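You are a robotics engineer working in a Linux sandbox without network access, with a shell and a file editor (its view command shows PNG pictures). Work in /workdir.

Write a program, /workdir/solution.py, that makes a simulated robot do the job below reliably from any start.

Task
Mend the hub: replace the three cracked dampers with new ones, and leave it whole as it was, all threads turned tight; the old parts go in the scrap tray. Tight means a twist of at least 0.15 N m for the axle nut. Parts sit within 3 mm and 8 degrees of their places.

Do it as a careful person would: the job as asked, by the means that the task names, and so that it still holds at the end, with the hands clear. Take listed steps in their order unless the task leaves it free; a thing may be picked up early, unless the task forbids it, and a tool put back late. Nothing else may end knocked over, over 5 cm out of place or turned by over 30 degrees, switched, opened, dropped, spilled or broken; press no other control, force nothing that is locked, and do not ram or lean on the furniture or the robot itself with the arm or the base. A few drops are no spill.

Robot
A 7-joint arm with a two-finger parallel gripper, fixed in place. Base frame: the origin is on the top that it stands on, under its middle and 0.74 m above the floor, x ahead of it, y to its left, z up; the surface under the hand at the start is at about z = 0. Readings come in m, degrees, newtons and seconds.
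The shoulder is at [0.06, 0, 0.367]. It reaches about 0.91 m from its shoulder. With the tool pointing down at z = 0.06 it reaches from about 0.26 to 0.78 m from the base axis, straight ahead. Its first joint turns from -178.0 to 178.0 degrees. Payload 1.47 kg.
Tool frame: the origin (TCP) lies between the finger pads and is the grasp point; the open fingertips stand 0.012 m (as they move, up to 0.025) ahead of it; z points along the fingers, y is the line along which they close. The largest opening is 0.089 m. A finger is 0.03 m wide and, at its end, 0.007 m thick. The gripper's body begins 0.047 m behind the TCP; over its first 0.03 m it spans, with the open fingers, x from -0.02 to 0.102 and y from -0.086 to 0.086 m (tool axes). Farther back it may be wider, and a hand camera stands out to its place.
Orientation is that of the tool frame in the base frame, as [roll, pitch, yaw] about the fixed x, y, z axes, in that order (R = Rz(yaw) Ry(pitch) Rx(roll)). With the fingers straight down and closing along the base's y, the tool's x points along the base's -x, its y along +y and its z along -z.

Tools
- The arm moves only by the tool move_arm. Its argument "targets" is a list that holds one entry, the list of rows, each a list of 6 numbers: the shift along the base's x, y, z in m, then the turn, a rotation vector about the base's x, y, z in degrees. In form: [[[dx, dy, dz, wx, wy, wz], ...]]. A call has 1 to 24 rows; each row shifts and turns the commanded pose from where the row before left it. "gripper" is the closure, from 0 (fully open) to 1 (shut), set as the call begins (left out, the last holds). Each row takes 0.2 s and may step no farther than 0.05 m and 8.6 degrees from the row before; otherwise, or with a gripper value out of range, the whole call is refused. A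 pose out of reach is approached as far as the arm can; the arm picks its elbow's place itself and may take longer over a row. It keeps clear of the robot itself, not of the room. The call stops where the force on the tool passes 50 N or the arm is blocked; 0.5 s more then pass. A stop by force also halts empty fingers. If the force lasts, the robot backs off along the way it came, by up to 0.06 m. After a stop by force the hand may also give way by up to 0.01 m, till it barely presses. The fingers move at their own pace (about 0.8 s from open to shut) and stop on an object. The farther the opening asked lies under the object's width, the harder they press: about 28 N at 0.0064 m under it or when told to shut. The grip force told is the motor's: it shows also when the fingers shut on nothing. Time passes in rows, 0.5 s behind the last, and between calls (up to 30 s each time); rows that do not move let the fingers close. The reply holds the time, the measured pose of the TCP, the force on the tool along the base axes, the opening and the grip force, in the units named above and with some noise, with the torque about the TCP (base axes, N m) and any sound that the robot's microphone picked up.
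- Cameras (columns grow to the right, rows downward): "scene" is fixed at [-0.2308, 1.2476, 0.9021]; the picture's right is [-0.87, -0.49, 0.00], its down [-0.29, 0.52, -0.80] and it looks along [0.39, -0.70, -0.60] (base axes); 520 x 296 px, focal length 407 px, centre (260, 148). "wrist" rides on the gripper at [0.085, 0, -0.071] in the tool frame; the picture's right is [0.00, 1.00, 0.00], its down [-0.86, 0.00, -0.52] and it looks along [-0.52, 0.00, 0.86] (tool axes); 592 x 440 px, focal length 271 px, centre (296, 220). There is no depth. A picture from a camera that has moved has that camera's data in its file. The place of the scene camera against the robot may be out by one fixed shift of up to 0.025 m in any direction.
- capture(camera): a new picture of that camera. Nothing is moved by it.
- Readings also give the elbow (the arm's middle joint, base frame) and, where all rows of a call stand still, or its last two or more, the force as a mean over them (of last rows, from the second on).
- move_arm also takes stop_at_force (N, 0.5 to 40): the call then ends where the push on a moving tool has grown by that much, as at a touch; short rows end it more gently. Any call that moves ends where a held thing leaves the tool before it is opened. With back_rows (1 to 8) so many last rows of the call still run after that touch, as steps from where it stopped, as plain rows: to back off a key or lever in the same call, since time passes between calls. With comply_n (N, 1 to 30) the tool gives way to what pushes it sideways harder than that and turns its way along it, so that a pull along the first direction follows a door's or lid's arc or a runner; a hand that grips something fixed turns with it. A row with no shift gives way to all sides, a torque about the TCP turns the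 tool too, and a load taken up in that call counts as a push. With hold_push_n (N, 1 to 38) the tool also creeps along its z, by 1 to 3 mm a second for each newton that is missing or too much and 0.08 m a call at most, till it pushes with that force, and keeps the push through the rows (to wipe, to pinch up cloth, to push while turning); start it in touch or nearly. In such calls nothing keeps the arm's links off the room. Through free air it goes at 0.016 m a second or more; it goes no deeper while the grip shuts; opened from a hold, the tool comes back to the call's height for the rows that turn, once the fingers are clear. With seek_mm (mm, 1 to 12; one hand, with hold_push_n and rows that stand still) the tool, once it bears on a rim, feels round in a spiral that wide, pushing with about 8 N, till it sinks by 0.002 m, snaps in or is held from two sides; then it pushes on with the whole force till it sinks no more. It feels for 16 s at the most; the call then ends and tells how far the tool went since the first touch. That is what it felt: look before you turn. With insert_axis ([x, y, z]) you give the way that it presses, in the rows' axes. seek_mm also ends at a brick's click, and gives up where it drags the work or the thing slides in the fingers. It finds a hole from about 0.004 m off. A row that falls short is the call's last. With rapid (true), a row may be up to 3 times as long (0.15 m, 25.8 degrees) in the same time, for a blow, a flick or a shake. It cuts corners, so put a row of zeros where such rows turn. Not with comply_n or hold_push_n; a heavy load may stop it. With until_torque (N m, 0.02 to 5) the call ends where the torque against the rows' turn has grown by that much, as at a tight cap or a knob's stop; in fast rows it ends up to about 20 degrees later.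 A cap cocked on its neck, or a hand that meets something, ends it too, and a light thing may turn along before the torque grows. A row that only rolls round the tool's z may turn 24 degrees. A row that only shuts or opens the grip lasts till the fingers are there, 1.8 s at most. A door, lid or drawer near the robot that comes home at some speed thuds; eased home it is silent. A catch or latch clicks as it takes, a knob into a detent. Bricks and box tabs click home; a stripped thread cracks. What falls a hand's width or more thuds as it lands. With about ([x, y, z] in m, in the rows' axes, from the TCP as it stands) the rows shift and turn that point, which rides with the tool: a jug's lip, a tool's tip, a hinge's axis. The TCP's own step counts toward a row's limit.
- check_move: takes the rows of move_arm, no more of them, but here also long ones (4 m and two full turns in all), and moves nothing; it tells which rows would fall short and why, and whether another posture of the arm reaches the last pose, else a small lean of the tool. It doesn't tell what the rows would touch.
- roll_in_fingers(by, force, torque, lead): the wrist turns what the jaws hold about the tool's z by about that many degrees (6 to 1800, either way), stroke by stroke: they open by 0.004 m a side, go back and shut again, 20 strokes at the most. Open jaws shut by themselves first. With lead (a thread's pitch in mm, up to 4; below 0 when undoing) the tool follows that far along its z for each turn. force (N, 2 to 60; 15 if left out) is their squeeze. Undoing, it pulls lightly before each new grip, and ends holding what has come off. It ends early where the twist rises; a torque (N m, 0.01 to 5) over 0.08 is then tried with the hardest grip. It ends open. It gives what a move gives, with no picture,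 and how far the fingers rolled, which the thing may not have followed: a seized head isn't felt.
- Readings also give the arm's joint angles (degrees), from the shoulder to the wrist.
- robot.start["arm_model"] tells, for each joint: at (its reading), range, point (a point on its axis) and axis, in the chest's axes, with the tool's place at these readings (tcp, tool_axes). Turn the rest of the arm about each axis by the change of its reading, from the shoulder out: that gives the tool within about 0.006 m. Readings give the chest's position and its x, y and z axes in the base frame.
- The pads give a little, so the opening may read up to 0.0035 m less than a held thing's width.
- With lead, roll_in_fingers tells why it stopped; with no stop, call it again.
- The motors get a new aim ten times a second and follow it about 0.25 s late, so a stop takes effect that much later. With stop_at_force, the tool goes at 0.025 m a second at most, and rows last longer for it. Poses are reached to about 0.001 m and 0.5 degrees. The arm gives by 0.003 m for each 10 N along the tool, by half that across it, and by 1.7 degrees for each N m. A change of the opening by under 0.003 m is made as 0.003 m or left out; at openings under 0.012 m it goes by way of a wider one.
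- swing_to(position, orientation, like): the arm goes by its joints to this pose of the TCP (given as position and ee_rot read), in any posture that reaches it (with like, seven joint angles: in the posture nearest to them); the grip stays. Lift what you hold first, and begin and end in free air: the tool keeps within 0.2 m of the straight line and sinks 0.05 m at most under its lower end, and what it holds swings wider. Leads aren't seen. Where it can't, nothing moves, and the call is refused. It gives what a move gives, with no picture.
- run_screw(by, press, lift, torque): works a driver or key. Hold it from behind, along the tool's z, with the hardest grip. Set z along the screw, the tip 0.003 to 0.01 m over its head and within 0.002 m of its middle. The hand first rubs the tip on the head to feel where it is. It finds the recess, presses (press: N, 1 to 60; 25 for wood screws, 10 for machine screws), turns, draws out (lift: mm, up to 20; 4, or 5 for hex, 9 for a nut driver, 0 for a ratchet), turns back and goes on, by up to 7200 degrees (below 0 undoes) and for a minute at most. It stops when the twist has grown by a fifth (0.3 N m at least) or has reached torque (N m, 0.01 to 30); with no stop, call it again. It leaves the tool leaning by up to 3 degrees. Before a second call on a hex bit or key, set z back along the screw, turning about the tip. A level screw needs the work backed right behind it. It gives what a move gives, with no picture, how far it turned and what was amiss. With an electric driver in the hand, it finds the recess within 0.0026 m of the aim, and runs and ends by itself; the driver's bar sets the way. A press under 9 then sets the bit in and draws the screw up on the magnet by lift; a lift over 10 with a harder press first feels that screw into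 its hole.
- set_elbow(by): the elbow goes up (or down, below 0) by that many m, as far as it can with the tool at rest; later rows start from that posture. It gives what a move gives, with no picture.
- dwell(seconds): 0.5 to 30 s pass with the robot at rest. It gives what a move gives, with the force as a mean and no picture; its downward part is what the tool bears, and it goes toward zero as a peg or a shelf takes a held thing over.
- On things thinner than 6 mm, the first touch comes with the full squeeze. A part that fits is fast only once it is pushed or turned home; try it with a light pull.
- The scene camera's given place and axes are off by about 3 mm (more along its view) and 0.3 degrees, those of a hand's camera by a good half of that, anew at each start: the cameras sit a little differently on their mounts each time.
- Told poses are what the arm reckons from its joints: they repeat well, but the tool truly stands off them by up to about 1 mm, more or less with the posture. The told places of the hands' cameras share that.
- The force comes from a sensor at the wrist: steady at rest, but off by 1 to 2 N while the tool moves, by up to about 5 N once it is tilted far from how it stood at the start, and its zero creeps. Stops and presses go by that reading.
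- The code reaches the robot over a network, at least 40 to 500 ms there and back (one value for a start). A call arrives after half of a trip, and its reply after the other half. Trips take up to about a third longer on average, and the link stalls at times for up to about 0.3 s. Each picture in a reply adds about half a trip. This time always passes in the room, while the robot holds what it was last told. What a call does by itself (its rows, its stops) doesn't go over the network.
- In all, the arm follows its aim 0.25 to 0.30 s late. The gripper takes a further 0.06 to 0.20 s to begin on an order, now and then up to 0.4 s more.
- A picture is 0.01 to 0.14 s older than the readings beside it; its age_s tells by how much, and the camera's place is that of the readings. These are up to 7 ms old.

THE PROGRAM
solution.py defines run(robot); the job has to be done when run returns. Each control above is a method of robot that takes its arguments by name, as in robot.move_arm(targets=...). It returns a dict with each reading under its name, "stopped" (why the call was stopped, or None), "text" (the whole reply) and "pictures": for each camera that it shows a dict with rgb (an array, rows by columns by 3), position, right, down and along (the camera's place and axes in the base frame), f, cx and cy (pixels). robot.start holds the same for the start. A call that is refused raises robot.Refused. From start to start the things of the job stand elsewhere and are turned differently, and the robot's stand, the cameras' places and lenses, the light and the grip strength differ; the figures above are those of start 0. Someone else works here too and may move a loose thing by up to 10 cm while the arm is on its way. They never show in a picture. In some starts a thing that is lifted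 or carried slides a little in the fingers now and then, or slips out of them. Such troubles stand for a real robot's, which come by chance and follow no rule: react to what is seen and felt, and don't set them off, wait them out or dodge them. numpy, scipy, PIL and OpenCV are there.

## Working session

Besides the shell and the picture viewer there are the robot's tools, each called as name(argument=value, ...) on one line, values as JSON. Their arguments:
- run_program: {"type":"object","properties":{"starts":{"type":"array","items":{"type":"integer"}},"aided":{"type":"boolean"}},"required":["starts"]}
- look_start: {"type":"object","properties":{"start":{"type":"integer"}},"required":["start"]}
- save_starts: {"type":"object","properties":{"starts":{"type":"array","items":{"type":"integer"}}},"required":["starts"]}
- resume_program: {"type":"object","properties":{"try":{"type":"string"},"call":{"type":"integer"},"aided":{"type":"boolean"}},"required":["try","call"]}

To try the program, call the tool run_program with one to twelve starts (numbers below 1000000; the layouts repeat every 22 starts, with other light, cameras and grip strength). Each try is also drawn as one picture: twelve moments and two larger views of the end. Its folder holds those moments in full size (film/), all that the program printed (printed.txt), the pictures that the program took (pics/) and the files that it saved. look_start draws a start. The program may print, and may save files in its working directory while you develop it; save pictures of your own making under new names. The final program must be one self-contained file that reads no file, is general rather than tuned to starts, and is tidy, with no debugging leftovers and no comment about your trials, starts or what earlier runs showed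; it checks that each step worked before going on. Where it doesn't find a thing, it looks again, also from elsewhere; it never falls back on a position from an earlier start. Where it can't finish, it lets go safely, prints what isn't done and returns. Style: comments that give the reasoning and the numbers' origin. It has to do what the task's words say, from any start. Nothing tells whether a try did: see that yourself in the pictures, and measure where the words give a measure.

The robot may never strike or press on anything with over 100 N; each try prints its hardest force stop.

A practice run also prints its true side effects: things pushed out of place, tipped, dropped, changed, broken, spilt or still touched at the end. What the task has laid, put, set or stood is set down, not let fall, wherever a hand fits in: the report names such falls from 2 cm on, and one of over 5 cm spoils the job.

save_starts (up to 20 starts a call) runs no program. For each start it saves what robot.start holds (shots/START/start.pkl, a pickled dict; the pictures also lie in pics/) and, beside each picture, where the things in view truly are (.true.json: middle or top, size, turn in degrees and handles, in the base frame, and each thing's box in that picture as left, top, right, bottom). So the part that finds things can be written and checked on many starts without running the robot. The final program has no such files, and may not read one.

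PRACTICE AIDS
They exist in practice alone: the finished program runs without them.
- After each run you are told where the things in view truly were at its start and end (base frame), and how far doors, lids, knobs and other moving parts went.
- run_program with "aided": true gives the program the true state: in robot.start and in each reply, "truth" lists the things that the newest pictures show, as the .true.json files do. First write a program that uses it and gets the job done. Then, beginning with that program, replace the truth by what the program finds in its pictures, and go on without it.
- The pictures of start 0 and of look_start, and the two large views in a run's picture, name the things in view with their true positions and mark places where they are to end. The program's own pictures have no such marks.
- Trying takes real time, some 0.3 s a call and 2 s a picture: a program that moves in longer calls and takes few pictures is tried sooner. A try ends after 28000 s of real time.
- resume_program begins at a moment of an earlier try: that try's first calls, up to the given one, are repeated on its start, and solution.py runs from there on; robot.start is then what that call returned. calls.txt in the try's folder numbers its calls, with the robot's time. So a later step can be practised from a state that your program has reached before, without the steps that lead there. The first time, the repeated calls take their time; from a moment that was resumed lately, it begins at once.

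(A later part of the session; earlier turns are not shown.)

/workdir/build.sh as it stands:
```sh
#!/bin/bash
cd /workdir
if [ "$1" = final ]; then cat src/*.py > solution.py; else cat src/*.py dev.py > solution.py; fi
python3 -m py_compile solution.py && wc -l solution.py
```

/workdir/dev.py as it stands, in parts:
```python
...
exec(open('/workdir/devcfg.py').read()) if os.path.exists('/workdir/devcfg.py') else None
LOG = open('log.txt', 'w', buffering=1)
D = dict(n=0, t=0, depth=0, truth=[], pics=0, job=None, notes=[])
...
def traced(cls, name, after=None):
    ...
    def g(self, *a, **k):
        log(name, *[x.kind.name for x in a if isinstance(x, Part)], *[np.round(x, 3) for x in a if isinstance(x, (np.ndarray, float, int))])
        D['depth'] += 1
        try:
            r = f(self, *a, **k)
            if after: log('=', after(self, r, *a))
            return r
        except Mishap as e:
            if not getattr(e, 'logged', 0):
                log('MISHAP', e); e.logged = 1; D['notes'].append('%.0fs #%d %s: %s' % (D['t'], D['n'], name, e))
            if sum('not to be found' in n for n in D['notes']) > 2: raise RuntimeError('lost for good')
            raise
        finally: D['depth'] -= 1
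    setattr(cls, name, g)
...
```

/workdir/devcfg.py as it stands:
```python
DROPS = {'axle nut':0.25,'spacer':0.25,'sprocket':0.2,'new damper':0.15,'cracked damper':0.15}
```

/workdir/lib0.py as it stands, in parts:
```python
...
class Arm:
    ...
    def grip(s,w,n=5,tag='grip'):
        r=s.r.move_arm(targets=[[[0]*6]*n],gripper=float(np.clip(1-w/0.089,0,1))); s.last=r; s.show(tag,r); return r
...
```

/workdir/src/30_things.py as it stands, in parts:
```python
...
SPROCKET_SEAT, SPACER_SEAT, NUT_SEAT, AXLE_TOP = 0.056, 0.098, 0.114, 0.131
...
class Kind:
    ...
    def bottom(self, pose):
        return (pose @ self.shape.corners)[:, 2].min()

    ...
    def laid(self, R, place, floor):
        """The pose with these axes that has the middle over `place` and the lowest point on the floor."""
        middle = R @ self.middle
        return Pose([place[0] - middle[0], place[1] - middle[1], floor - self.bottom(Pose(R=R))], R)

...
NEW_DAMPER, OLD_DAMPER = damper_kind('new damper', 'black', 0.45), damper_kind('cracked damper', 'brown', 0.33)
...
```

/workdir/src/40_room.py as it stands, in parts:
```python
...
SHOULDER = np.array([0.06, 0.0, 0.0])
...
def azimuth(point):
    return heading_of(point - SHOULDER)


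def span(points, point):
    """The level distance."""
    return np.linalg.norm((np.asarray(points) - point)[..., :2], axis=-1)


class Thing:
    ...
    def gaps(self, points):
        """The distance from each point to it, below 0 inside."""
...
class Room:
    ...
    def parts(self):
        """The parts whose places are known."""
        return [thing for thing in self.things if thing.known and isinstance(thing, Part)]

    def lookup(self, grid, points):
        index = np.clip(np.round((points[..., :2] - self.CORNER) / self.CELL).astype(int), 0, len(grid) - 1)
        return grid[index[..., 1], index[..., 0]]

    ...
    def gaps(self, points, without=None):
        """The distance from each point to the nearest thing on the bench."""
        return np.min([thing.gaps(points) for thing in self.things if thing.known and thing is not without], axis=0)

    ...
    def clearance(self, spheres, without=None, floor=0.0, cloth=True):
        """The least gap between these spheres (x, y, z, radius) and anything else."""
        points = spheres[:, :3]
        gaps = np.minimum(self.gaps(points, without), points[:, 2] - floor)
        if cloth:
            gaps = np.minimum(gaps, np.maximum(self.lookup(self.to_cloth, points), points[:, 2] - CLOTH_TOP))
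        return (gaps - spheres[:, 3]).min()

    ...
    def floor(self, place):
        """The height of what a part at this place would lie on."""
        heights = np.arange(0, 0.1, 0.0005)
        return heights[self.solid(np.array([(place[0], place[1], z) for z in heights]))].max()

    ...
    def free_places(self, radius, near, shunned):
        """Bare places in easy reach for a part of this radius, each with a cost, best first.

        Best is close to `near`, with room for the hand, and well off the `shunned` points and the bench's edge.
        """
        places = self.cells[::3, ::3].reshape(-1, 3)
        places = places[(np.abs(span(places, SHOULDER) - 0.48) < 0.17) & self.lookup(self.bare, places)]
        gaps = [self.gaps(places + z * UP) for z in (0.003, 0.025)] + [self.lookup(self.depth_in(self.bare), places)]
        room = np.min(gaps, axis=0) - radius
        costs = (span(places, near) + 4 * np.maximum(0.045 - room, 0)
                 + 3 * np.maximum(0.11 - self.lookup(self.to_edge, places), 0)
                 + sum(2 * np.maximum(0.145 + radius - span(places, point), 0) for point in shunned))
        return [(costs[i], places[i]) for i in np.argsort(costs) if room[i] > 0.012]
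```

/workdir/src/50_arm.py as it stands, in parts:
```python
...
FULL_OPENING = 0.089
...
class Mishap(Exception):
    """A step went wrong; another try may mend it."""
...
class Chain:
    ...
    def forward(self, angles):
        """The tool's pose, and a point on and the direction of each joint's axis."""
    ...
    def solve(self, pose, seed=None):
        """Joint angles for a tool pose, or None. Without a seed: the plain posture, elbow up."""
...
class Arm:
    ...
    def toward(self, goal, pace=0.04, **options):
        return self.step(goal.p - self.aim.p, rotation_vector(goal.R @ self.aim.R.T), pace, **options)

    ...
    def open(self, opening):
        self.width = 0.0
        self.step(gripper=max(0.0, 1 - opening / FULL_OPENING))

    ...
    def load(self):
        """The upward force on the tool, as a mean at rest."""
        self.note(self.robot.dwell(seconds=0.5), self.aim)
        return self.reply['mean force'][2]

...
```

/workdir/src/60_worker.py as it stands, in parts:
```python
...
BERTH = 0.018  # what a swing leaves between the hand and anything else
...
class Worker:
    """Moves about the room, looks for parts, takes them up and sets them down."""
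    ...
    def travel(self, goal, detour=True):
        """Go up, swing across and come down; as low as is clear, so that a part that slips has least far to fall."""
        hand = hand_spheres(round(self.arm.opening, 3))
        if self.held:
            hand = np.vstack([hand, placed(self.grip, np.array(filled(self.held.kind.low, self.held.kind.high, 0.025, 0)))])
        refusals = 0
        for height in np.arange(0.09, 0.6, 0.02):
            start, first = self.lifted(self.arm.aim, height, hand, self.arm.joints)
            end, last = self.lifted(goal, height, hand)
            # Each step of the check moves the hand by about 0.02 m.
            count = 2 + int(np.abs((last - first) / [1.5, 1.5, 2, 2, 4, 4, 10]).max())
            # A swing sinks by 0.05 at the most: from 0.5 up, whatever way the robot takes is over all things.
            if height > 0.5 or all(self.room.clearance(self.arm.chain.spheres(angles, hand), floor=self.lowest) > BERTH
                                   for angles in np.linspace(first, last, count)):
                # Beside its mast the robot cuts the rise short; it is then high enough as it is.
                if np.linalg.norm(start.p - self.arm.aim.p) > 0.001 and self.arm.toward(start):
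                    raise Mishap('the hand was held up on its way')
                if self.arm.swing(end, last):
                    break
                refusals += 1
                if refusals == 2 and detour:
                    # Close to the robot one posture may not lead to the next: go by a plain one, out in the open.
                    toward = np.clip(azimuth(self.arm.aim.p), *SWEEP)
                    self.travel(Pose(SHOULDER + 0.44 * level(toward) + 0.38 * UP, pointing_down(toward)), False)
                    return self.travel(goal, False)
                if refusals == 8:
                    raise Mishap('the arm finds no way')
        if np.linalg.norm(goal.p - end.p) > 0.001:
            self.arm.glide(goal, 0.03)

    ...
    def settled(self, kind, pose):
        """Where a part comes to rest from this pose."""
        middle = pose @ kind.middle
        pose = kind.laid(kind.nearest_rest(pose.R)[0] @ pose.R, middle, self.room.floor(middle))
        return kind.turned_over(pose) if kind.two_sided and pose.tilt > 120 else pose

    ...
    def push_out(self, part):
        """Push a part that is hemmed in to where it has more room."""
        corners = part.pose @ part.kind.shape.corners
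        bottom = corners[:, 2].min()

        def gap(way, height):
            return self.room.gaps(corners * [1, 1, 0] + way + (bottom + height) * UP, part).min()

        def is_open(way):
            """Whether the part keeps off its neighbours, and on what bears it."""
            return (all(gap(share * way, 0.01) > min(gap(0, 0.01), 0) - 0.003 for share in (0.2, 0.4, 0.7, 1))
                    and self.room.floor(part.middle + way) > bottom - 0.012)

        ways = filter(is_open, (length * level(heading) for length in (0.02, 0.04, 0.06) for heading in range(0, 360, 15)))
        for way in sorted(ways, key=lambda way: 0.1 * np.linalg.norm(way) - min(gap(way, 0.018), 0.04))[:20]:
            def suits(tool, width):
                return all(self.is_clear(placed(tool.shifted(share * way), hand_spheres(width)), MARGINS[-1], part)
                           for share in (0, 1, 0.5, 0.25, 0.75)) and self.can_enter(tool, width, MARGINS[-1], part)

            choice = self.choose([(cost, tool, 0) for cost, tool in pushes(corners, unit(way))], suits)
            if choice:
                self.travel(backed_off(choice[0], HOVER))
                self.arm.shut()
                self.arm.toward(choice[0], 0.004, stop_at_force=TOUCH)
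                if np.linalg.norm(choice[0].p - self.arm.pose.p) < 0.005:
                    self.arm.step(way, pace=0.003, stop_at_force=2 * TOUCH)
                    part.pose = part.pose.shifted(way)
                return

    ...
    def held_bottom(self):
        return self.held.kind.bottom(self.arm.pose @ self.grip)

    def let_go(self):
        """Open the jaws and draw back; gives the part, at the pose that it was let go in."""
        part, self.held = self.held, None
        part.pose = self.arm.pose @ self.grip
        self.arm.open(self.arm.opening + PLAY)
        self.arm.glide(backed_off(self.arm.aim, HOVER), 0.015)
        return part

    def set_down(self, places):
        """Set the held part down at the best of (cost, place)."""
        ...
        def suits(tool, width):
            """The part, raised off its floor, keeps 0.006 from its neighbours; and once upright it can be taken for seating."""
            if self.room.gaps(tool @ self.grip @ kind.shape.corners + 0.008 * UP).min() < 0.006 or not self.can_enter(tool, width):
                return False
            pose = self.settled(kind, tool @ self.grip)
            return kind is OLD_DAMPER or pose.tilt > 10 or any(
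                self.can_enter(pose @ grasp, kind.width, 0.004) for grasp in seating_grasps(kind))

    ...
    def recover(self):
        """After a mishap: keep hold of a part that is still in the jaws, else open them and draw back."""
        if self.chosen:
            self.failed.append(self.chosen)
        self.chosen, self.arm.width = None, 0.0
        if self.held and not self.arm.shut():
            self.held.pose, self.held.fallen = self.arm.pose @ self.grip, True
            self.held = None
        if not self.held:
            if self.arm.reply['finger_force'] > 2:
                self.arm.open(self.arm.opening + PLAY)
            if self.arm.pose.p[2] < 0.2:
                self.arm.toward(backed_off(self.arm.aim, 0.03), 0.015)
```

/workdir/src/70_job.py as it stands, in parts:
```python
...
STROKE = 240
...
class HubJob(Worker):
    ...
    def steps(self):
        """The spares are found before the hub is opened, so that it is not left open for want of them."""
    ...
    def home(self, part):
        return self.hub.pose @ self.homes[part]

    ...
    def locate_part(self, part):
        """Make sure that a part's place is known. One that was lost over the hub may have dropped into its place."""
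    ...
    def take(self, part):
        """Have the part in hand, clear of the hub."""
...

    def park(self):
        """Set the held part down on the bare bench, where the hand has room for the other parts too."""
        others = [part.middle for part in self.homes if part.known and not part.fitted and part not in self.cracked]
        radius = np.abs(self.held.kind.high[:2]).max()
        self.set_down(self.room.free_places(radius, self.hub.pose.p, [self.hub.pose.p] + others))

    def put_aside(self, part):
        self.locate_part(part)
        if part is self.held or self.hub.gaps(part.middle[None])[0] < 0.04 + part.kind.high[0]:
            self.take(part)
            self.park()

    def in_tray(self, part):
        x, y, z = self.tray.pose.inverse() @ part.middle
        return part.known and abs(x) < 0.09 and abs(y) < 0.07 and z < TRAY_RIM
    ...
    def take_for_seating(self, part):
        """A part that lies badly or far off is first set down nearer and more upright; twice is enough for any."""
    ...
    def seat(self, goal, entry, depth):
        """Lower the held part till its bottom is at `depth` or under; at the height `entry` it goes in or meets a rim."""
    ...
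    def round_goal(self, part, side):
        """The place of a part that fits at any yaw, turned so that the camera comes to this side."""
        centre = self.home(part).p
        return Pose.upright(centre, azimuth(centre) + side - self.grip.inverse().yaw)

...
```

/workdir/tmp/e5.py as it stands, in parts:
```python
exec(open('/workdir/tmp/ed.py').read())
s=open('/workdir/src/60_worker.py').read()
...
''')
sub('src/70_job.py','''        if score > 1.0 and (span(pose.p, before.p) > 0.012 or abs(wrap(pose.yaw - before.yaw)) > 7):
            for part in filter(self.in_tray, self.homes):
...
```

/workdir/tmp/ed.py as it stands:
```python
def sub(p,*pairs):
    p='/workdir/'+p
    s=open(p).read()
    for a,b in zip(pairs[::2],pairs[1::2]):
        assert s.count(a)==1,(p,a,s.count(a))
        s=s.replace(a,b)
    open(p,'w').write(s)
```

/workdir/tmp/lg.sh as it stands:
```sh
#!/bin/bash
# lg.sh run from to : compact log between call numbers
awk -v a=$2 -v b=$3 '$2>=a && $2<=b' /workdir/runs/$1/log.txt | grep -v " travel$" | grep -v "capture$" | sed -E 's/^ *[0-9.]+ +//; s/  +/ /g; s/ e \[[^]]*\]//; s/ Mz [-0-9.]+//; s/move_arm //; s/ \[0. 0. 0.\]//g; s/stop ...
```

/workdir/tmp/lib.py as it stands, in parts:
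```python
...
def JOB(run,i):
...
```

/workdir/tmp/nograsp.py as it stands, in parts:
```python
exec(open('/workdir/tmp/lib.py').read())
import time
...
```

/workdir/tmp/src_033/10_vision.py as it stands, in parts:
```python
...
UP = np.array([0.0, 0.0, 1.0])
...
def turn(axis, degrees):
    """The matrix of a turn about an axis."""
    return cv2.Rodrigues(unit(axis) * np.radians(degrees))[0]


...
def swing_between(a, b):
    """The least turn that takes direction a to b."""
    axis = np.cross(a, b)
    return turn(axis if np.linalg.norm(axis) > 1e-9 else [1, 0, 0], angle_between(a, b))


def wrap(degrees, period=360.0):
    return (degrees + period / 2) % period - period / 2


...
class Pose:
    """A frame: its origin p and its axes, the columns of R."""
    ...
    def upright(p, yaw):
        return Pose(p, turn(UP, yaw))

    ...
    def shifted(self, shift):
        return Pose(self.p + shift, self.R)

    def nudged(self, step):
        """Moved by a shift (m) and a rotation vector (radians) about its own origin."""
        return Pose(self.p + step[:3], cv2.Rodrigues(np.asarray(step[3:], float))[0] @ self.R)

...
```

View /workdir/runs/033_start53/film.png

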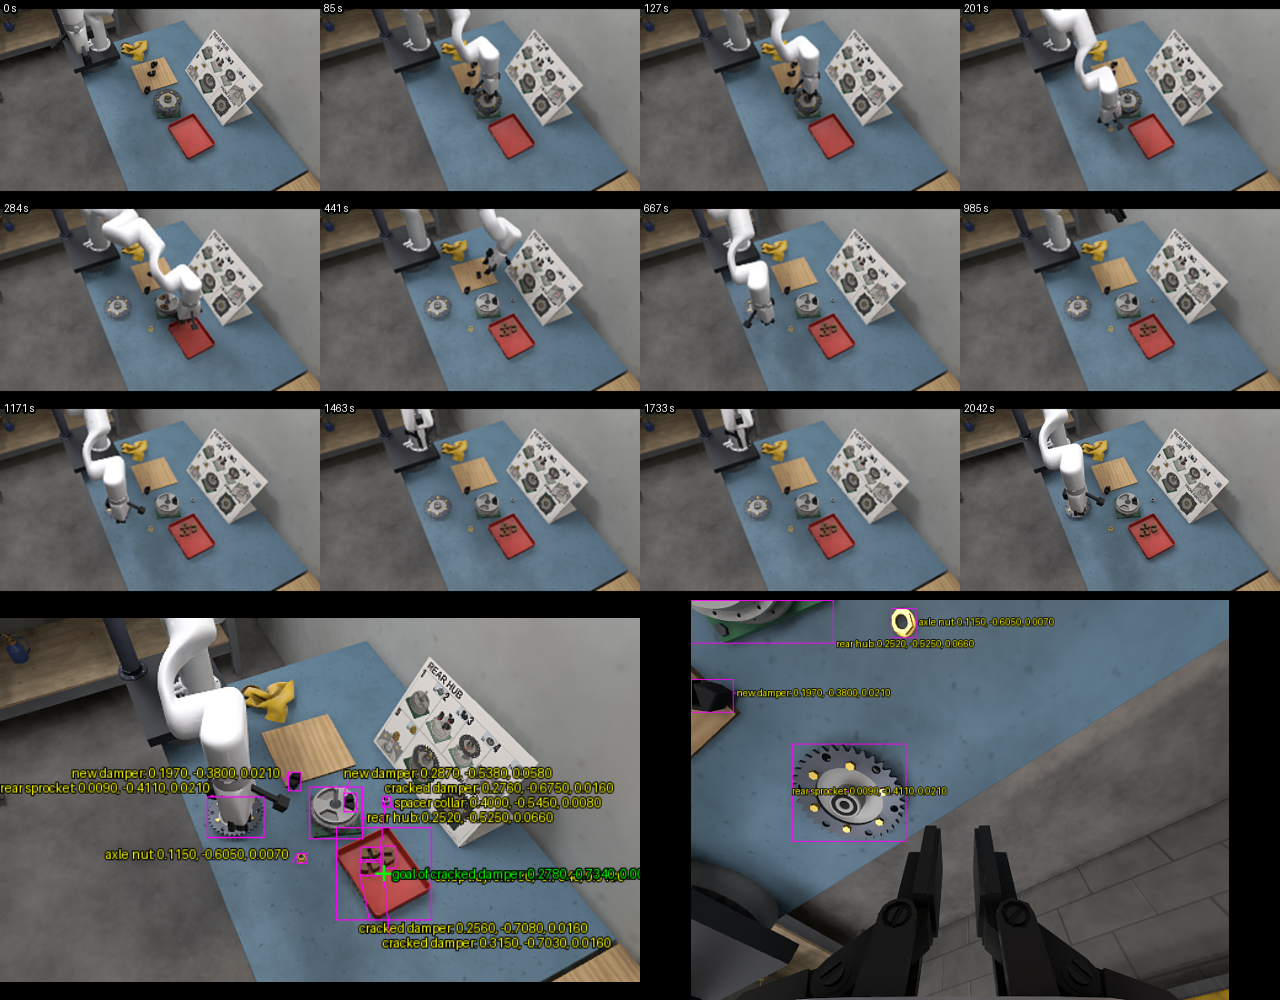

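```bash
cd /workdir && sed -i 's/3 \* np.maximum(0.11 - self.lookup/3 * np.maximum(0.14 - self.lookup/' src/40_room.py && echo "DROPS = {'axle nut':0.2,'spacer':0.25,'sprocket':0.15,'new damper':0.1,'cracked damper':0.1}" > devcfg.py; ./build.sh
```

```text
1963 solution.py
```

run_program(starts=[49,55,56,57,58,59], aided=true)

```text
start 49: the program ran to its end; ended at 1147 s after 146 calls; force stops 0; side effects: none; picture: runs/034_start49/film.png
truly, at the start (base frame, m): rear hub middle [0.363, 0.488, 0.066], turned -69.0 degrees; rear sprocket middle [0.363, 0.488, 0.077], turned 21.0 degrees; spacer collar middle [0.363, 0.488, 0.106], turned -69.0 degrees; new damper middle [0.295, 0.785, 0.021], turned -105.0 degrees; new damper middle [0.331, 0.618, 0.021], turned 138.0 degrees; new damper middle [0.24, 0.707, 0.021], turned 155.0 degrees; axle nut middle [0.363, 0.488, 0.12], turned -69.0 degrees; hub scrap top [0.275, 0.258, 0.004], turned -89.0 degrees; scrap tray middle [0.275, 0.258, 0.018], turned -89.0 degrees
truly, at the end (base frame, m): rear hub middle [0.363, 0.488, 0.066], turned -69.0 degrees; rear sprocket middle [0.363, 0.488, 0.077], turned 21.0 degrees; spacer collar middle [0.363, 0.489, 0.106], turned -70.0 degrees; new damper middle [0.295, 0.785, 0.021], turned -105.0 degrees; new damper middle [0.331, 0.618, 0.021], turned 138.0 degrees; new damper middle [0.24, 0.707, 0.021], turned 155.0 degrees; axle nut middle [0.207, 0.489, 0.007], turned 75.0 degrees; hub scrap top [0.275, 0.258, 0.004], turned -89.0 degrees; leaflet middle [0.575, 0.49, 0.133], turned -90.0 degrees; parts board middle [0.285, 0.707, 0.005], turned -93.0 degrees; scrap tray middle [0.275, 0.258, 0.018], turned -89.0 degrees
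STOPPED at step 6 take the spacer off : there is no room for the spacer
191s #96 set_down: the part slipped; 216s #113 set_down: there is no room for the spacer

start 55: the program ran to its end; ended at 1145 s after 140 calls; force stops 0; side effects: none; picture: runs/034_start55/film.png
truly, at the start (base frame, m): rear hub middle [0.26, 0.338, 0.066], turned -95.0 degrees; rear sprocket middle [0.26, 0.338, 0.077], turned -5.0 degrees; spacer collar middle [0.26, 0.338, 0.106], turned -95.0 degrees; new damper middle [0.244, 0.556, 0.021], turned 117.0 degrees; new damper middle [0.23, 0.627, 0.021], turned 53.0 degrees; new damper middle [0.297, 0.486, 0.021], turned -178.0 degrees; axle nut middle [0.26, 0.338, 0.12], turned -95.0 degrees; hub scrap top [0.209, 0.143, 0.004], turned -93.0 degrees; parts board middle [0.243, 0.566, 0.005], turned -83.0 degrees; leaflet middle [0.513, 0.331, 0.133], turned -88.0 degrees; scrap tray middle [0.209, 0.143, 0.018], turned -93.0 degrees
truly, at the end (base frame, m): rear hub middle [0.26, 0.338, 0.066], turned -95.0 degrees; rear sprocket middle [0.26, 0.338, 0.077], turned -5.0 degrees; spacer collar middle [0.26, 0.339, 0.106], turned -94.0 degrees; new damper middle [0.244, 0.556, 0.021], turned 117.0 degrees; new damper middle [0.23, 0.627, 0.021], turned 53.0 degrees; new damper middle [0.297, 0.486, 0.021], turned -178.0 degrees; axle nut middle [0.1, 0.34, 0.007], turned 23.0 degrees; hub scrap top [0.209, 0.143, 0.004], turned -93.0 degrees; leaflet middle [0.513, 0.331, 0.133], turned -88.0 degrees; scrap tray middle [0.209, 0.143, 0.018], turned -93.0 degrees; parts board middle [0.243, 0.566, 0.005], turned -83.0 degrees
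STOPPED at step 6 take the spacer off : there is no room for the spacer
213s #107 set_down: there is no room for the spacer

start 56: the program ran to its end; ended at 1172 s after 144 calls; force stops 0; side effects: none; picture: runs/034_start56/film.png
truly, at the start (base frame, m): rear hub middle [0.289, 0.358, 0.066], turned -102.0 degrees; rear sprocket middle [0.289, 0.358, 0.077], turned -12.0 degrees; new damper middle [0.288, 0.697, 0.021], turned -41.0 degrees; new damper middle [0.319, 0.615, 0.021], turned -15.0 degrees; new damper middle [0.405, 0.557, 0.021], turned 57.0 degrees; axle nut middle [0.289, 0.358, 0.12], turned -102.0 degrees; hub scrap top [0.287, 0.155, 0.004], turned -87.0 degrees; leaflet middle [0.567, 0.364, 0.133], turned -93.0 degrees; scrap tray middle [0.287, 0.155, 0.018], turned -87.0 degrees
truly, at the end (base frame, m): rear hub middle [0.289, 0.358, 0.066], turned -102.0 degrees; rear sprocket middle [0.289, 0.358, 0.077], turned -12.0 degrees; spacer collar middle [0.289, 0.358, 0.106], turned -103.0 degrees; new damper middle [0.288, 0.697, 0.021], turned -41.0 degrees; new damper middle [0.319, 0.615, 0.021], turned -15.0 degrees; new damper middle [0.405, 0.557, 0.021], turned 57.0 degrees; axle nut middle [0.13, 0.355, 0.007], turned 19.0 degrees; hub scrap top [0.287, 0.155, 0.004], turned -87.0 degrees; scrap tray middle [0.287, 0.155, 0.018], turned -87.0 degrees; leaflet middle [0.567, 0.364, 0.133], turned -93.0 degrees; parts board middle [0.3, 0.61, 0.005], turned -89.0 degrees
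STOPPED at step 6 take the spacer off : there is no room for the spacer
234s #111 set_down: there is no room for the spacer

start 57: the program ran to its end; ended at 1151 s after 145 calls; force stops 0; side effects: none; picture: runs/034_start57/film.png
truly, at the start (base frame, m): rear hub middle [0.136, 0.567, 0.066], turned -112.0 degrees; rear sprocket middle [0.136, 0.567, 0.077], turned -22.0 degrees; spacer collar middle [0.136, 0.567, 0.106], turned -112.0 degrees; new damper middle [0.457, 0.469, 0.021], turned 92.0 degrees; new damper middle [0.387, 0.502, 0.021], turned 78.0 degrees; new damper middle [0.343, 0.594, 0.021], turned -89.0 degrees; axle nut middle [0.136, 0.567, 0.12], turned -112.0 degrees; hub scrap top [0.087, 0.286, 0.004], turned -159.0 degrees
truly, at the end (base frame, m): rear hub middle [0.136, 0.567, 0.066], turned -112.0 degrees; rear sprocket middle [0.136, 0.567, 0.077], turned -22.0 degrees; spacer collar middle [0.136, 0.567, 0.106], turned -111.0 degrees; new damper middle [0.457, 0.469, 0.021], turned 92.0 degrees; new damper middle [0.387, 0.502, 0.021], turned 78.0 degrees; new damper middle [0.343, 0.594, 0.021], turned -89.0 degrees; axle nut middle [0.235, 0.445, 0.007], turned 8.0 degrees; hub scrap top [0.087, 0.286, 0.004], turned -159.0 degrees; scrap tray middle [0.087, 0.286, 0.018], turned -159.0 degrees; parts board middle [0.443, 0.58, 0.005], turned -138.0 degrees
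STOPPED at step 6 take the spacer off : there is no room for the spacer
1s #1 survey: the hand was held up on its way; 218s #112 set_down: there is no room for the spacer

start 58: the program ran to its end; ended at 1207 s after 143 calls; force stops 0; side effects: none; picture: runs/034_start58/film.png
truly, at the start (base frame, m): rear hub middle [0.24, 0.481, 0.066], turned -65.0 degrees; rear sprocket middle [0.24, 0.481, 0.077], turned 25.0 degrees; spacer collar middle [0.24, 0.481, 0.106], turned -65.0 degrees; new damper middle [0.299, 0.655, 0.021], turned -122.0 degrees; new damper middle [0.279, 0.727, 0.021], turned 132.0 degrees; new damper middle [0.398, 0.62, 0.02], turned 173.0 degrees; axle nut middle [0.24, 0.481, 0.12], turned -65.0 degrees; hub scrap top [0.273, 0.265, 0.004], turned -91.0 degrees
truly, at the end (base frame, m): rear hub middle [0.24, 0.481, 0.066], turned -65.0 degrees; rear sprocket middle [0.24, 0.481, 0.077], turned 25.0 degrees; spacer collar middle [0.24, 0.481, 0.106], turned -65.0 degrees; new damper middle [0.299, 0.655, 0.021], turned -122.0 degrees; new damper middle [0.279, 0.727, 0.021], turned 132.0 degrees; new damper middle [0.398, 0.62, 0.02], turned 173.0 degrees; axle nut middle [0.13, 0.596, 0.007], turned 83.0 degrees; hub scrap top [0.273, 0.265, 0.004], turned -91.0 degrees; scrap tray middle [0.273, 0.265, 0.018], turned -91.0 degrees; parts board middle [0.305, 0.733, 0.005], turned -91.0 degrees; leaflet middle [0.572, 0.456, 0.133], turned -91.0 degrees
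STOPPED at step 6 take the spacer off : there is no room for the spacer
260s #110 set_down: there is no room for the spacer

start 59: the program ran to its end; ended at 1182 s after 143 calls; force stops 0; side effects: none; picture: runs/034_start59/film.png
truly, at the start (base frame, m): rear hub middle [0.454, 0.236, 0.066], turned -122.0 degrees; rear sprocket middle [0.454, 0.236, 0.077], turned -32.0 degrees; spacer collar middle [0.454, 0.236, 0.106], turned -122.0 degrees; new damper middle [0.791, 0.219, 0.021], turned 138.0 degrees; new damper middle [0.72, 0.28, 0.021], turned 78.0 degrees; new damper middle [0.698, 0.154, 0.021], turned 104.0 degrees; axle nut middle [0.454, 0.236, 0.12], turned -122.0 degrees; hub scrap top [0.38, 0.014, 0.004], turned -147.0 degrees
truly, at the end (base frame, m): rear hub middle [0.455, 0.236, 0.066], turned -122.0 degrees; rear sprocket middle [0.455, 0.236, 0.077], turned -32.0 degrees; spacer collar middle [0.455, 0.236, 0.106], turned -121.0 degrees; new damper middle [0.791, 0.219, 0.021], turned 138.0 degrees; new damper middle [0.72, 0.28, 0.021], turned 78.0 degrees; new damper middle [0.698, 0.154, 0.021], turned 104.0 degrees; axle nut middle [0.505, 0.384, 0.007], turned -19.0 degrees; hub scrap top [0.38, 0.014, 0.004], turned -147.0 degrees; scrap tray middle [0.38, 0.014, 0.018], turned -147.0 degrees; parts board middle [0.715, 0.298, 0.005], turned -142.0 degrees; leaflet middle [0.738, -0.058, 0.133], turned -135.0 degrees
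STOPPED at step 6 take the spacer off : there is no room for the spacer
242s #110 set_down: there is no room for the spacer
```

```bash
cd /workdir && sed -i 's/self.can_enter(pose @ grasp, kind.width, 0.004)/self.can_enter(pose @ grasp, kind.width)/' src/60_worker.py && tmp/lg.sh 034_start57 0 4 220; ls runs/*/state05.pk | wc -l; for f in runs/*/state05.pk; do r=$(echo $f | cut -d/ -f2); s=${r#*start}; echo $((s % 22)) $r; done | sort -n | awk '{a[$1]=$2} END {for (k in a) printf "%s:%s ", k, a[k]}'
```

```text
0 #### STEP 0 find the things
0 survey
1 . d=5x [ 0. 0. 197.2] -> [-222.2 486.9 315.4] F[-0.2, 0.3, 1.3] w 0.089 ff 0.4 stopped in row 2: the arm was blocked (arm near the robot's body)
1 MISHAP the hand was held up on its way
1 recover
1 survey
2 . d=5x [ 0. 0. 194.6] -> [-221.9 486.7 314.3] F[-0.1, 0.3, 1.0] w 0.089 ff 0.1 stopped in row 1: the arm was blocked (arm near the robot's body)
2 MISHAP the hand was held up on its way
2 recover
2 survey
3 . d=5x [ 0. 0. 195.7] -> [-222.6 487.7 319.7] F[-0.7, 0.1, 2.0] w 0.089 ff 0.0 stopped in row 2: the arm was blocked (arm near the robot's body)
3 MISHAP the hand was held up on its way
3 recover
3 survey
4 . d=5x [ 0. 0. 190.3] -> [-222.5 486.8 324.2] F[-0.6, 0.1, 2.5] w 0.089 ff 0.1 stopped in row 2: the arm was blocked (arm near the robot's body)
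4 MISHAP the hand was held up on its way
4 recover
4 survey
31
0:016_start0 2:025_start24 4:033_start48 5:034_start49 6:033_start50 7:033_start51 8:033_start52 9:033_start53 10:033_start54 11:034_start55 12:034_start56 13:034_start57 14:034_start58 15:034_start59 16:027_start38 18:025_start40 19:025_start41 
```

```bash
cd /workdir && tmp/lg.sh 034_start57 5 16 200 | grep -vE "recover|survey|MISHAP"; python3 - <<'EOF'
import pickle,glob
for s in range(22):
    try: st=pickle.load(open('/workdir/shots/%d/start.pkl'%s,'rb')); print(s,st['position'],[round(a) for a in st['joint angles']])
    except Exception as e: print(s,e)
EOF
```

```text
5 . d=5x [ 0. 0. 185.8] -> [-221.5 485.1 503.2] F[0.1, 0.0, -0.3] w 0.089 ff 0.1 
6 . swing_to dq=2 q=[102, -33, 2, 131, 2, 47, -1] -> [-53.6 424.7 509.5] F[-0.4, -0.8, -0.1] w 0.089 ff 0.1 
7 . d=1x [ 0. 0. -10.] -> [-53.6 425.1 500.1] F[0.0, -1.0, -0.1] w 0.089 ff 0.2 
9 . swing_to dq=1 q=[44, -33, 1, 133, 1, 45, -1] -> [371.3 311.1 499.7] F[0.4, -1.1, -1.2] w 0.089 ff 0.1 
11 . swing_to dq=0 q=[79, -33, 1, 133, 1, 45, -1] -> [135.1 433.4 500. ] F[0.2, -1.1, -0.6] w 0.089 ff 0.1 
13 . swing_to dq=2 q=[102, -33, 2, 133, 2, 45, -1] -> [-53.7 424.8 500.4] F[0.0, -0.7, -0.3] w 0.089 ff 0.2 
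14 find_tray (90.2 288.1 0.0 | y20.6 t0.0) score 1.59
14 find_board (444.7 579.6 0.0 | y42.3 t0.0) score 1.75
14 find_leaflet (403.2 299.6 0.0 | y-131.5 t0.0) score 1.66
14 #### STEP 1 measure the hub
14 measure_hub
15 . swing_to dq=1 q=[81, 21, 2, 94, -1, 65, 0] -> [139.2 568.2 299.7] F[-0.2, -0.4, 0.0] w 0.089 ff 0.1 
0 [0.4598, 0.0482, 0.3571] [90, -45, -64, 124, -40, 82, -139]
1 [0.3071, -0.3789, 0.3236] [-59, -3, 2, 121, 0, 62, 123]
2 [0.4114, -0.0996, 0.4195] [-41, -24, 20, 123, 8, 79, 156]
3 [-0.1133, -0.4241, 0.4044] [-114, -4, 1, 109, 0, 75, 68]
4 [0.4127, 0.2096, 0.3695] [61, -14, -27, 123, -7, 70, -143]
5 [0.3008, 0.3298, 0.3623] [47, -13, 6, 125, 2, 68, -127]
6 [0.2109, -0.4827, 0.3175] [-69, 7, -4, 110, 0, 63, 107]
7 [0.4626, -0.0171, 0.3265] [86, 60, -113, 126, 53, 89, 134]
8 [0.1724, 0.4343, 0.3139] [68, -3, 7, 123, 0, 60, -105]
9 [0.2186, -0.3666, 0.3288] [-72, -13, 5, 131, 1, 63, 112]
10 [0.3996, -0.2329, 0.3419] [-41, -12, 6, 127, 1, 65, 144]
11 [-0.0688, 0.4516, 0.3464] [100, -1, 6, 114, 0, 66, -74]
12 [0.1082, 0.4438, 0.3556] [77, -5, 6, 118, 1, 67, -97]
13 [0.4144, 0.2934, 0.354] [34, -3, 6, 116, 0, 67, -141]
14 [0.3822, 0.2005, 0.4113] [58, -21, -22, 122, -8, 77, -141]
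15 [0.3916, 0.3631, 0.3998] [40, 2, 7, 102, 0, 76, -132]
16 [-0.1052, 0.406, 0.3246] [106, -6, 6, 124, 1, 62, -68]
17 [0.1406, 0.3699, 0.4067] [70, -20, 6, 124, 2, 76, -104]
18 [0.2637, 0.2797, 0.3629] [44, -26, 8, 135, 4, 70, -130]
19 [0.1096, 0.5097, 0.328] [79, 8, 6, 107, -1, 65, -95]
20 [0.4038, -0.0204, 0.3964] [72, -53, -51, 128, -38, 92, -145]
21 [0.2419, 0.3222, 0.325] [54, -19, 6, 136, 2, 62, -121]
```

```bash
cd /workdir && python3 - <<'EOF'
import json,glob
for s in range(22):
    out={}
    for f in glob.glob('/workdir/shots/%d/**/*.true.json'%s,recursive=True):
        d=json.load(open(f)); d=d if isinstance(d,list) else d.get('things',d)
        for t in d:
            if t['name'] in('rear hub','scrap tray'): out[t['name']]=[round(x,3) for x in t.get('centre',t.get('middle'))[:2]]
    print(s,out.get('rear hub'),out.get('scrap tray'),end=' | ')
EOF
```

```text
0 [0.362, 0.386] [0.289, 0.18] | 1 [0.394, -0.223] [0.183, -0.293] | 2 [0.508, 0.149] [0.361, 0.001] | 3 [0.209, -0.49] None | 4 [0.561, 0.104] [0.378, -0.011] | 5 [0.363, 0.488] [0.275, 0.258] | 6 [0.398, -0.376] [0.183, -0.265] | 7 [0.396, -0.342] None | 8 [0.266, 0.447] [0.218, 0.26] | 9 [0.252, -0.525] None | 10 [0.191, -0.486] None | 11 [0.26, 0.339] None | 12 [0.289, 0.358] None | 13 [0.136, 0.567] None | 14 [0.239, 0.482] [0.273, 0.265] | 15 [0.454, 0.236] None | 16 [0.072, 0.534] None | 17 [0.259, 0.41] None | 18 [0.462, 0.233] [0.322, 0.068] | 19 [0.22, 0.49] [0.11, 0.307] | 20 [0.435, 0.19] [0.325, -0.005] | 21 [0.502, 0.167] None | 
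```

```bash
cd /workdir && cat > tmp/e1.py <<'EOF'
exec(open('/workdir/tmp/ed.py').read())
sub('src/60_worker.py',"""                # Beside its mast the robot cuts the rise short; it is then high enough as it is.
                if np.linalg.norm(start.p - self.arm.aim.p) > 0.001 and self.arm.toward(start):
""","""                # Beside its mast the robot cuts the rise short; over the leaflet's top (0.27) it is high enough as it is.
                if np.linalg.norm(start.p - self.arm.aim.p) > 0.001 and self.arm.toward(start) and self.arm.pose.p[2] < 0.3:
""")
sub('dev.py',"""raise RuntimeError('lost for good')
""","""raise RuntimeError('lost for good')
            if len(D['notes']) > 4 and len({n.split(': ')[-1] for n in D['notes'][-5:]}) == 1 and 'get at' not in str(e) or time.time() - T0 > 2400: raise RuntimeError('stuck')
""")
sub('dev.py',"LOG = open(","T0 = time.time()\nLOG = open(")
EOF
python3 tmp/e1.py; ./build.sh; cat > tmp/dry.py <<'EOF'
exec(open('/workdir/tmp/lib.py').read())
import time
RUNS={0:'016_start0',2:'025_start24',4:'033_start48',5:'034_start49',6:'033_start50',7:'033_start51',8:'033_start52',9:'033_start53',10:'033_start54',11:'034_start55',12:'034_start56',13:'034_start57',14:'034_start58',15:'034_start59',16:'027_start38',18:'025_start40',19:'025_start41'}
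exec(open('/workdir/tmp/dry_more.py').read()) if os.path.exists('/workdir/tmp/dry_more.py') else None
def dry(layout,seed,pdrop):
    rng=np.random.default_rng(seed); job=JOB(RUNS[layout],5); arm=job.arm; notes=[]; S=dict(w=0,true={},maxh=0,j3=0,grasps=0,head=[])
    def goto(pose,angles=None):
        a=arm.chain.solve(pose,arm.joints if angles is None else angles)
        if a is None:
            lim=arm.chain.limits.copy(); arm.chain.limits=lim+[[-9],[9]]; a=arm.chain.solve(pose,arm.joints); arm.chain.limits=lim
        if a is None: notes.append('IK %s'%pose.p.round(2)); a=arm.joints
        arm.pose=arm.aim=pose; arm.joints=a; S['j3']=max(S['j3'],abs(a[2]))
    def step(shift=(0,0,0),rotation=(0,0,0),pace=0.04,turn_pace=8,**o):
        if 'gripper' in o:
            arm.opening=(1-o['gripper'])*FULL_OPENING if o['gripper']<1 else S['w']; arm.reply['finger_force']=28*(o['gripper']==1)
            if o['gripper']<1: S['w']=0
        new=arm.aim.nudged(np.r_[shift,np.radians(rotation)]); stopped=False
        if job.held and 'stop_at_force' in o:
            p=new@job.grip; mid=p@job.held.kind.middle
            fl=job.home(job.held).p[2]+(0.008 if job.held is job.nut else 0) if span(p.p,job.home(job.held).p)<0.004 else job.room.floor(mid)
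            b=job.held.kind.bottom(p)
            if b<fl: new=new.shifted((fl-b)*UP); stopped=True
        goto(new); return stopped
    def swing(goal,angles,*a):
        if job.held:
            k=job.held.kind; S['maxh']=max(S['maxh'],k.bottom(goal@job.grip),job.held_bottom())
            if rng.random()<pdrop:
                mid=arm.chain.forward(arm.joints+rng.random()*(angles-arm.joints)); part=job.held; at=mid[0]@job.grip@k.middle
                for it in range(200):
                    place=at+rng.normal(0,0.02+it*0.001,3); down=k.rests[rng.integers(len(k.rests))][0] if rng.random()<0.6 else -UP
                    pose=k.laid(turn(UP,rng.uniform(0,360))@swing_between(down,-UP),place,job.room.floor(place)+0.0005)
                    if job.room.gaps(pose@k.shape.corners).min()>0 and job.room.lookup(job.room.to_edge,place)>0.02: break
                S['true'][part]=job.settled(k,pose); S['w']=arm.opening=arm.width=0; goto(mid[0])
                notes.append('DROP %s t%.0f z%.0f'%(k.name,pose.tilt,pose.p[2]*1000)); raise Mishap('slip')
        goto(goal,angles); return True
    arm.step,arm.swing=step,swing
    job.look=lambda: None; job.confirm=lambda p: None; job.locate_tray=lambda: None; job.unscrew=lambda: None
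    cg=job.choose_grasp
    def choose_grasp(part,side,goal):
        r=cg(part,side,goal); S['next']=r[1]; S['grasps']+=1
        if part.kind is NEW_DAMPER: S['head'].append(int(abs(r[0].yaw)>90))
        return r
    job.choose_grasp=choose_grasp
    op=arm.open
    def open_(o): op(o); S['w']=S.pop('next',0)
    arm.open=open_
    def is_fitted(part,views):
        part.known=part.fitted=part not in S['true'] and span(part.pose.p,job.home(part).p)<0.004
        if part.fitted and part is not job.nut: part.pose=job.home(part)
        return part.fitted
    job.is_fitted=is_fitted
    def find(part,views=()):
        part.pose,part.known,part.fitted=S['true'].pop(part,part.pose),True,False
    job.find=find
    def pockets():
        for p in job.cracked: p.pose,p.known,p.fitted=job.home(p),True,True
    if rng.random()<0.5: job.hub.pose,job.homes[job.sprocket]=job.hub.pose@Pose.upright((0,0,0),60),Pose.upright(SPROCKET_SEAT*UP,-60)
    job.find_pockets=pockets; job.check_scrap=lambda: None
    def screw():
        job.locate_part(job.nut); job.take_for_seating(job.nut); job.seat(job.round_goal(job.nut,STROKE/2),AXLE_TOP,AXLE_TOP-0.006); job.let_go()
    job.screw_on=screw
    t0=time.time(); res='ok'
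    for i,(name,st) in enumerate(job.steps()):
        if i<5: continue
        trouble=None
        for n in range(15):
            try:
                if trouble: job.recover()
                st(); break
            except Mishap as e:
                trouble=e
                if str(e)!='slip': notes.append('%d:%s'%(i,str(e)[:40]))
                if time.time()-t0>150 or (len(notes)>3 and len(set(notes[-4:]))==1 and n>3 and 'get at' not in str(e)): n=99; break
        else: n=99
        if n==99: res='FAIL %d'%i; pickle.dump([(t.pose.p,t.pose.R,t.known) for t in job.room.things],open('/workdir/tmp/dryfail_%d_%d.pkl'%(layout,seed),'wb')); break
    print(layout,seed,res,'%.0fs'%(time.time()-t0),'grasps',S['grasps'],'maxh %.2f j3 %.0f'%(S['maxh'],S['j3']),''.join(map(str,S['head'])),'; '.join(n for i,n in enumerate(notes) if not i or n!=notes[i-1])[:260],flush=True)
    return job
if __name__=='__main__' and len(sys.argv)>1:
    for seed in eval(sys.argv[2]):
        for l in (eval(sys.argv[3]) if len(sys.argv)>3 else RUNS): dry(l,seed*100+l,float(sys.argv[1]))
EOF
timeout 500 python3 tmp/dry.py 0 "[0]"
```

```text
1965 solution.py
0 0 ok 7s grasps 13 maxh 0.22 j3 1 0000 
2 2 ok 10s grasps 14 maxh 0.28 j3 37 01100 
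4 4 ok 13s grasps 14 maxh 0.16 j3 3 11001 
5 5 ok 15s grasps 14 maxh 0.16 j3 1 00111 
6 6 ok 3s grasps 12 maxh 0.16 j3 0 000 
7 7 ok 3s grasps 12 maxh 0.16 j3 0 010 
8 8 ok 13s grasps 15 maxh 0.25 j3 140 011101 
9 9 ok 14s grasps 12 maxh 0.16 j3 6 010 
10 10 ok 15s grasps 13 maxh 0.28 j3 129 0010 
11 11 ok 7s grasps 12 maxh 0.19 j3 127 001 
12 12 ok 7s grasps 13 maxh 0.16 j3 7 0010 
13 13 ok 5s grasps 12 maxh 0.46 j3 0 100 
14 14 ok 9s grasps 13 maxh 0.18 j3 6 0011 
15 15 ok 12s grasps 14 maxh 0.16 j3 7 00001 
16 16 ok 10s grasps 13 maxh 0.48 j3 2 0011 
18 18 ok 14s grasps 13 maxh 0.30 j3 133 0100 
19 19 ok 19s grasps 14 maxh 0.46 j3 12 00000 
```

```bash
cd /workdir && cat > tmp/dry2.py <<'EOF'
import sys; sys.argv=sys.argv[:1]; exec(open('/workdir/tmp/dry.py').read())
import inspect
tr=Worker.travel
def travel(self,goal,*a):
    q0=self.arm.joints; p0=self.arm.aim; sw=self.arm.swing; rec={}
    def swing(g,ang,*b): rec.update(g=g,ang=ang,q=self.arm.joints,z0=self.arm.aim.p[2]); return sw(g,ang,*b)
    self.arm.swing=swing; tr(self,goal,*a); self.arm.swing=sw
    h=self.held and max(self.held.kind.bottom(rec['g']@self.grip),0)
    if abs(rec['ang'][2])>50 or (h and h>0.2):
        print('  ',inspect.stack()[1].function,self.held and self.held.kind.name,'h %.2f'%(h or 0),'from',p0.p.round(2),rec['q'].round().astype(int),'to',goal.p.round(2),'lean %.0f twist %.0f'%(180-goal.tilt,wrap(goal.yaw-azimuth(goal.p))),rec['ang'].round().astype(int))
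Worker.travel=travel
for l in (2,8,10,11,13,16,18,19): j=dry(l,l,0); print('   hub',j.hub.pose.p.round(2),'leaflet',j.room.leaflet.pose.p.round(2))
EOF
python3 tmp/dry2.py
```

```text
   set_down sprocket h 0.28 from [0.51 0.15 0.19] [ 18   0   0 116   0  64   1] to [ 0.43 -0.23  0.11] lean 0 twist 0 [-32  -6   0 124   0  63   0]
   seat sprocket h 0.28 from [ 0.43 -0.23  0.09] [-32  -6   0 124   0  63   0] to [0.51 0.15 0.2 ] lean 0 twist -1 [ 18   0   0 116   0  64   1]
2 2 ok 10s grasps 14 maxh 0.28 j3 37 01100 
   hub [0.51 0.15 0.  ] leaflet [0.64 0.04 0.  ]
   set_down new damper h 0.24 from [0.21 0.72 0.07] [ 77  56   1  44   2  70 -21] to [0.37 0.04 0.09] lean 10 twist 0 [  7 -35   0 161   0  44   0]
   set_down new damper h 0.25 from [0.37 0.71 0.07] [ 65  55   1  46   3  59 -11] to [0.37 0.04 0.1 ] lean 20 twist 0 [  7 -49   0 169   0  39   0]
   seat new damper h 0.21 from [0.37 0.05 0.07] [  8 -24   0 154   0  50 136] to [0.28 0.41 0.11] lean 0 twist 54 [ 61   4   0 125   0  50 -54]
8 8 ok 12s grasps 15 maxh 0.25 j3 140 011101 
   hub [0.27 0.45 0.  ] leaflet [0.37 0.33 0.  ]
   set_down new damper h 0.28 from [ 0.35 -0.75  0.08] [-55  55 -15  51 -23  50  61] to [ 0.18 -0.28  0.09] lean 40 twist -31 [-15 -68 -30 171 -70  72  91]
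10 10 ok 15s grasps 13 maxh 0.28 j3 129 0010 
   hub [ 0.19 -0.49  0.  ] leaflet [ 0.03 -0.68  0.  ]
11 11 ok 7s grasps 12 maxh 0.19 j3 127 001 
   hub [0.26 0.34 0.  ] leaflet [0.42 0.33 0.  ]
   set_down sprocket h 0.46 from [0.14 0.57 0.19] [ 82  27   0  50   0 103  -1] to [-0.11  0.43  0.11] lean 0 twist 0 [112  -1   0  88   0  93   0]
   seat sprocket h 0.46 from [-0.11  0.43  0.09] [112  -1   0  88   0  93   0] to [0.14 0.57 0.2 ] lean 0 twist 1 [ 82  27   0  50   0 103  -1]
13 13 ok 5s grasps 12 maxh 0.46 j3 0 100 
   hub [0.14 0.57 0.  ] leaflet [0.4 0.3 0. ]
   set_down new damper h 0.48 from [-0.08  0.32  0.07] [112 -15  -1 101   3 104  20] to [0.47 0.51 0.09] lean 10 twist 0 [ 52  20   0  58   0 111   0]
16 16 ok 10s grasps 13 maxh 0.48 j3 2 0011 
   hub [0.07 0.53 0.  ] leaflet [-0.01  0.63  0.  ]
   set_down sprocket h 0.30 from [0.46 0.23 0.19] [ 30  -2   0 115   0  67   7] to [ 0.39 -0.17  0.11] lean 0 twist 0 [-28 -21   0 134   0  67   0]
   seat sprocket h 0.30 from [ 0.39 -0.17  0.09] [-28 -21   0 134   0  67   0] to [0.46 0.23 0.2 ] lean 0 twist -7 [ 30  -2   0 115   0  67   7]
18 18 ok 14s grasps 13 maxh 0.30 j3 133 0100 
   hub [0.46 0.23 0.  ] leaflet [0.58 0.11 0.  ]
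   set_down sprocket h 0.46 from [0.22 0.49 0.19] [72 11  0 73  0 96 -3] to [-0.08  0.39  0.11] lean 0 twist 0 [110 -11   0  99   0  92   0]
   seat sprocket h 0.46 from [-0.08  0.39  0.09] [110 -11   0  99   0  92   0] to [0.22 0.49 0.2 ] lean 0 twist 3 [72 11  0 73  0 96 -3]
19 19 ok 19s grasps 14 maxh 0.46 j3 12 00000 
   hub [0.22 0.49 0.  ] leaflet [0.39 0.34 0.  ]
```

```bash
cd /workdir && cat > tmp/e1.py <<'EOF'
exec(open('/workdir/tmp/ed.py').read())
sub('src/40_room.py',"""        Best is close to `near`, with room for the hand, and well off the `shunned` points and the bench's edge.
""","""        Best is close to `near`, with room for the hand, and well off the `shunned` points and the bench's edge.
        The arc round the shoulder that leads there should miss the leaflet, or the part has to be carried high.
""")
sub('src/40_room.py',"""        costs = (span(places, near) + 4 * np.maximum(0.045 - room, 0)
""","""        start, ends = ((points - SHOULDER) @ [1, 1j, 0] for points in (near, places))
        arcs = [start * (ends / start) ** share for share in (0.25, 0.5, 0.75, 1)]
        passing = np.min([self.leaflet.gaps(SHOULDER + np.c_[z.real, z.imag, 0 * z.real] + 0.1 * UP) for z in arcs], axis=0)
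        costs = (span(places, near) + 4 * np.maximum(0.045 - room, 0) + 3 * np.maximum(0.13 - passing, 0)
""")
sub('src/60_worker.py',"""        refusals = 0
""","""
        def is_wide(angles):
            \"\"\"The robot itself keeps its links off its stand, but knows nothing of what it holds.\"\"\"
            spheres = self.arm.chain.spheres(angles, hand)
            return min(self.room.clearance(spheres, self.room.stand, self.lowest), self.room.clearance(spheres[:len(hand)])) > BERTH

        refusals = 0
""")
sub('src/60_worker.py',"""all(self.room.clearance(self.arm.chain.spheres(angles, hand), floor=self.lowest) > BERTH
                                   for angles in np.linspace(first, last, count)):""","""all(map(is_wide, np.linspace(first, last, count))):""")
sub('src/70_job.py','''    def park(self):
        """Set the held part down on the bare bench, where the hand has room for the other parts too."""
        others = [part.middle for part in self.homes if part.known and not part.fitted and part not in self.cracked]
        radius = np.abs(self.held.kind.high[:2]).max()
        self.set_down(self.room.free_places(radius, self.hub.pose.p, [self.hub.pose.p] + others))
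''','''    def park(self, shunned=()):
        """Set the held part down on the bare bench, by choice well off these things."""
        radius = np.abs(self.held.kind.high[:2]).max()
        self.set_down(self.room.free_places(radius, self.hub.pose.p, [thing.pose.p for thing in shunned]))
''')
sub('src/70_job.py','''            self.take(part)
            self.park()

    def in_tray''','''            self.take(part)
            # It stays there for long, so it leaves the hand room at the hub and at the other loose parts.
            self.park([self.hub] + [other for other in self.room.parts() if not other.fitted])

    def in_tray''')
EOF
python3 tmp/e1.py; ./build.sh; python3 tmp/dry2.py
```

```text
1974 solution.py
2 2 ok 10s grasps 14 maxh 0.16 j3 66 01100 
   hub [0.51 0.15 0.  ] leaflet [0.64 0.04 0.  ]
8 8 ok 12s grasps 15 maxh 0.16 j3 34 011100 
   hub [0.27 0.45 0.  ] leaflet [0.37 0.33 0.  ]
10 10 ok 15s grasps 13 maxh 0.16 j3 76 0010 
   hub [ 0.19 -0.49  0.  ] leaflet [ 0.03 -0.68  0.  ]
   set_down cracked damper h 0.07 from [0.22 0.34 0.12] [ 66  -3   0 147   0  36  71] to [0.23 0.15 0.1 ] lean 0 twist 46 [-19 -36  83 171  71  38 -93]
   set_down cracked damper h 0.07 from [0.28 0.3  0.12] [ 54  -4   0 149   0  36 -61] to [0.23 0.1  0.11] lean 10 twist 15 [ 93 -42 -80 171 -63  53  30]
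11 11 ok 7s grasps 12 maxh 0.16 j3 123 001 
   hub [0.26 0.34 0.  ] leaflet [0.42 0.33 0.  ]
13 13 ok 5s grasps 12 maxh 0.16 j3 0 100 
   hub [0.14 0.57 0.  ] leaflet [0.4 0.3 0. ]
16 16 ok 7s grasps 13 maxh 0.16 j3 2 0011 
   hub [0.07 0.53 0.  ] leaflet [-0.01  0.63  0.  ]
   set_down cracked damper h 0.07 from [0.47 0.28 0.12] [ 34  16   0 123   0  42 -49] to [0.29 0.03 0.1 ] lean 0 twist 15 [-53 -32  81 171  68  34 -59]
18 18 ok 14s grasps 13 maxh 0.16 j3 129 0100 
   hub [0.46 0.23 0.  ] leaflet [0.58 0.11 0.  ]
19 19 ok 19s grasps 14 maxh 0.16 j3 12 00000 
   hub [0.22 0.49 0.  ] leaflet [0.39 0.34 0.  ]
```

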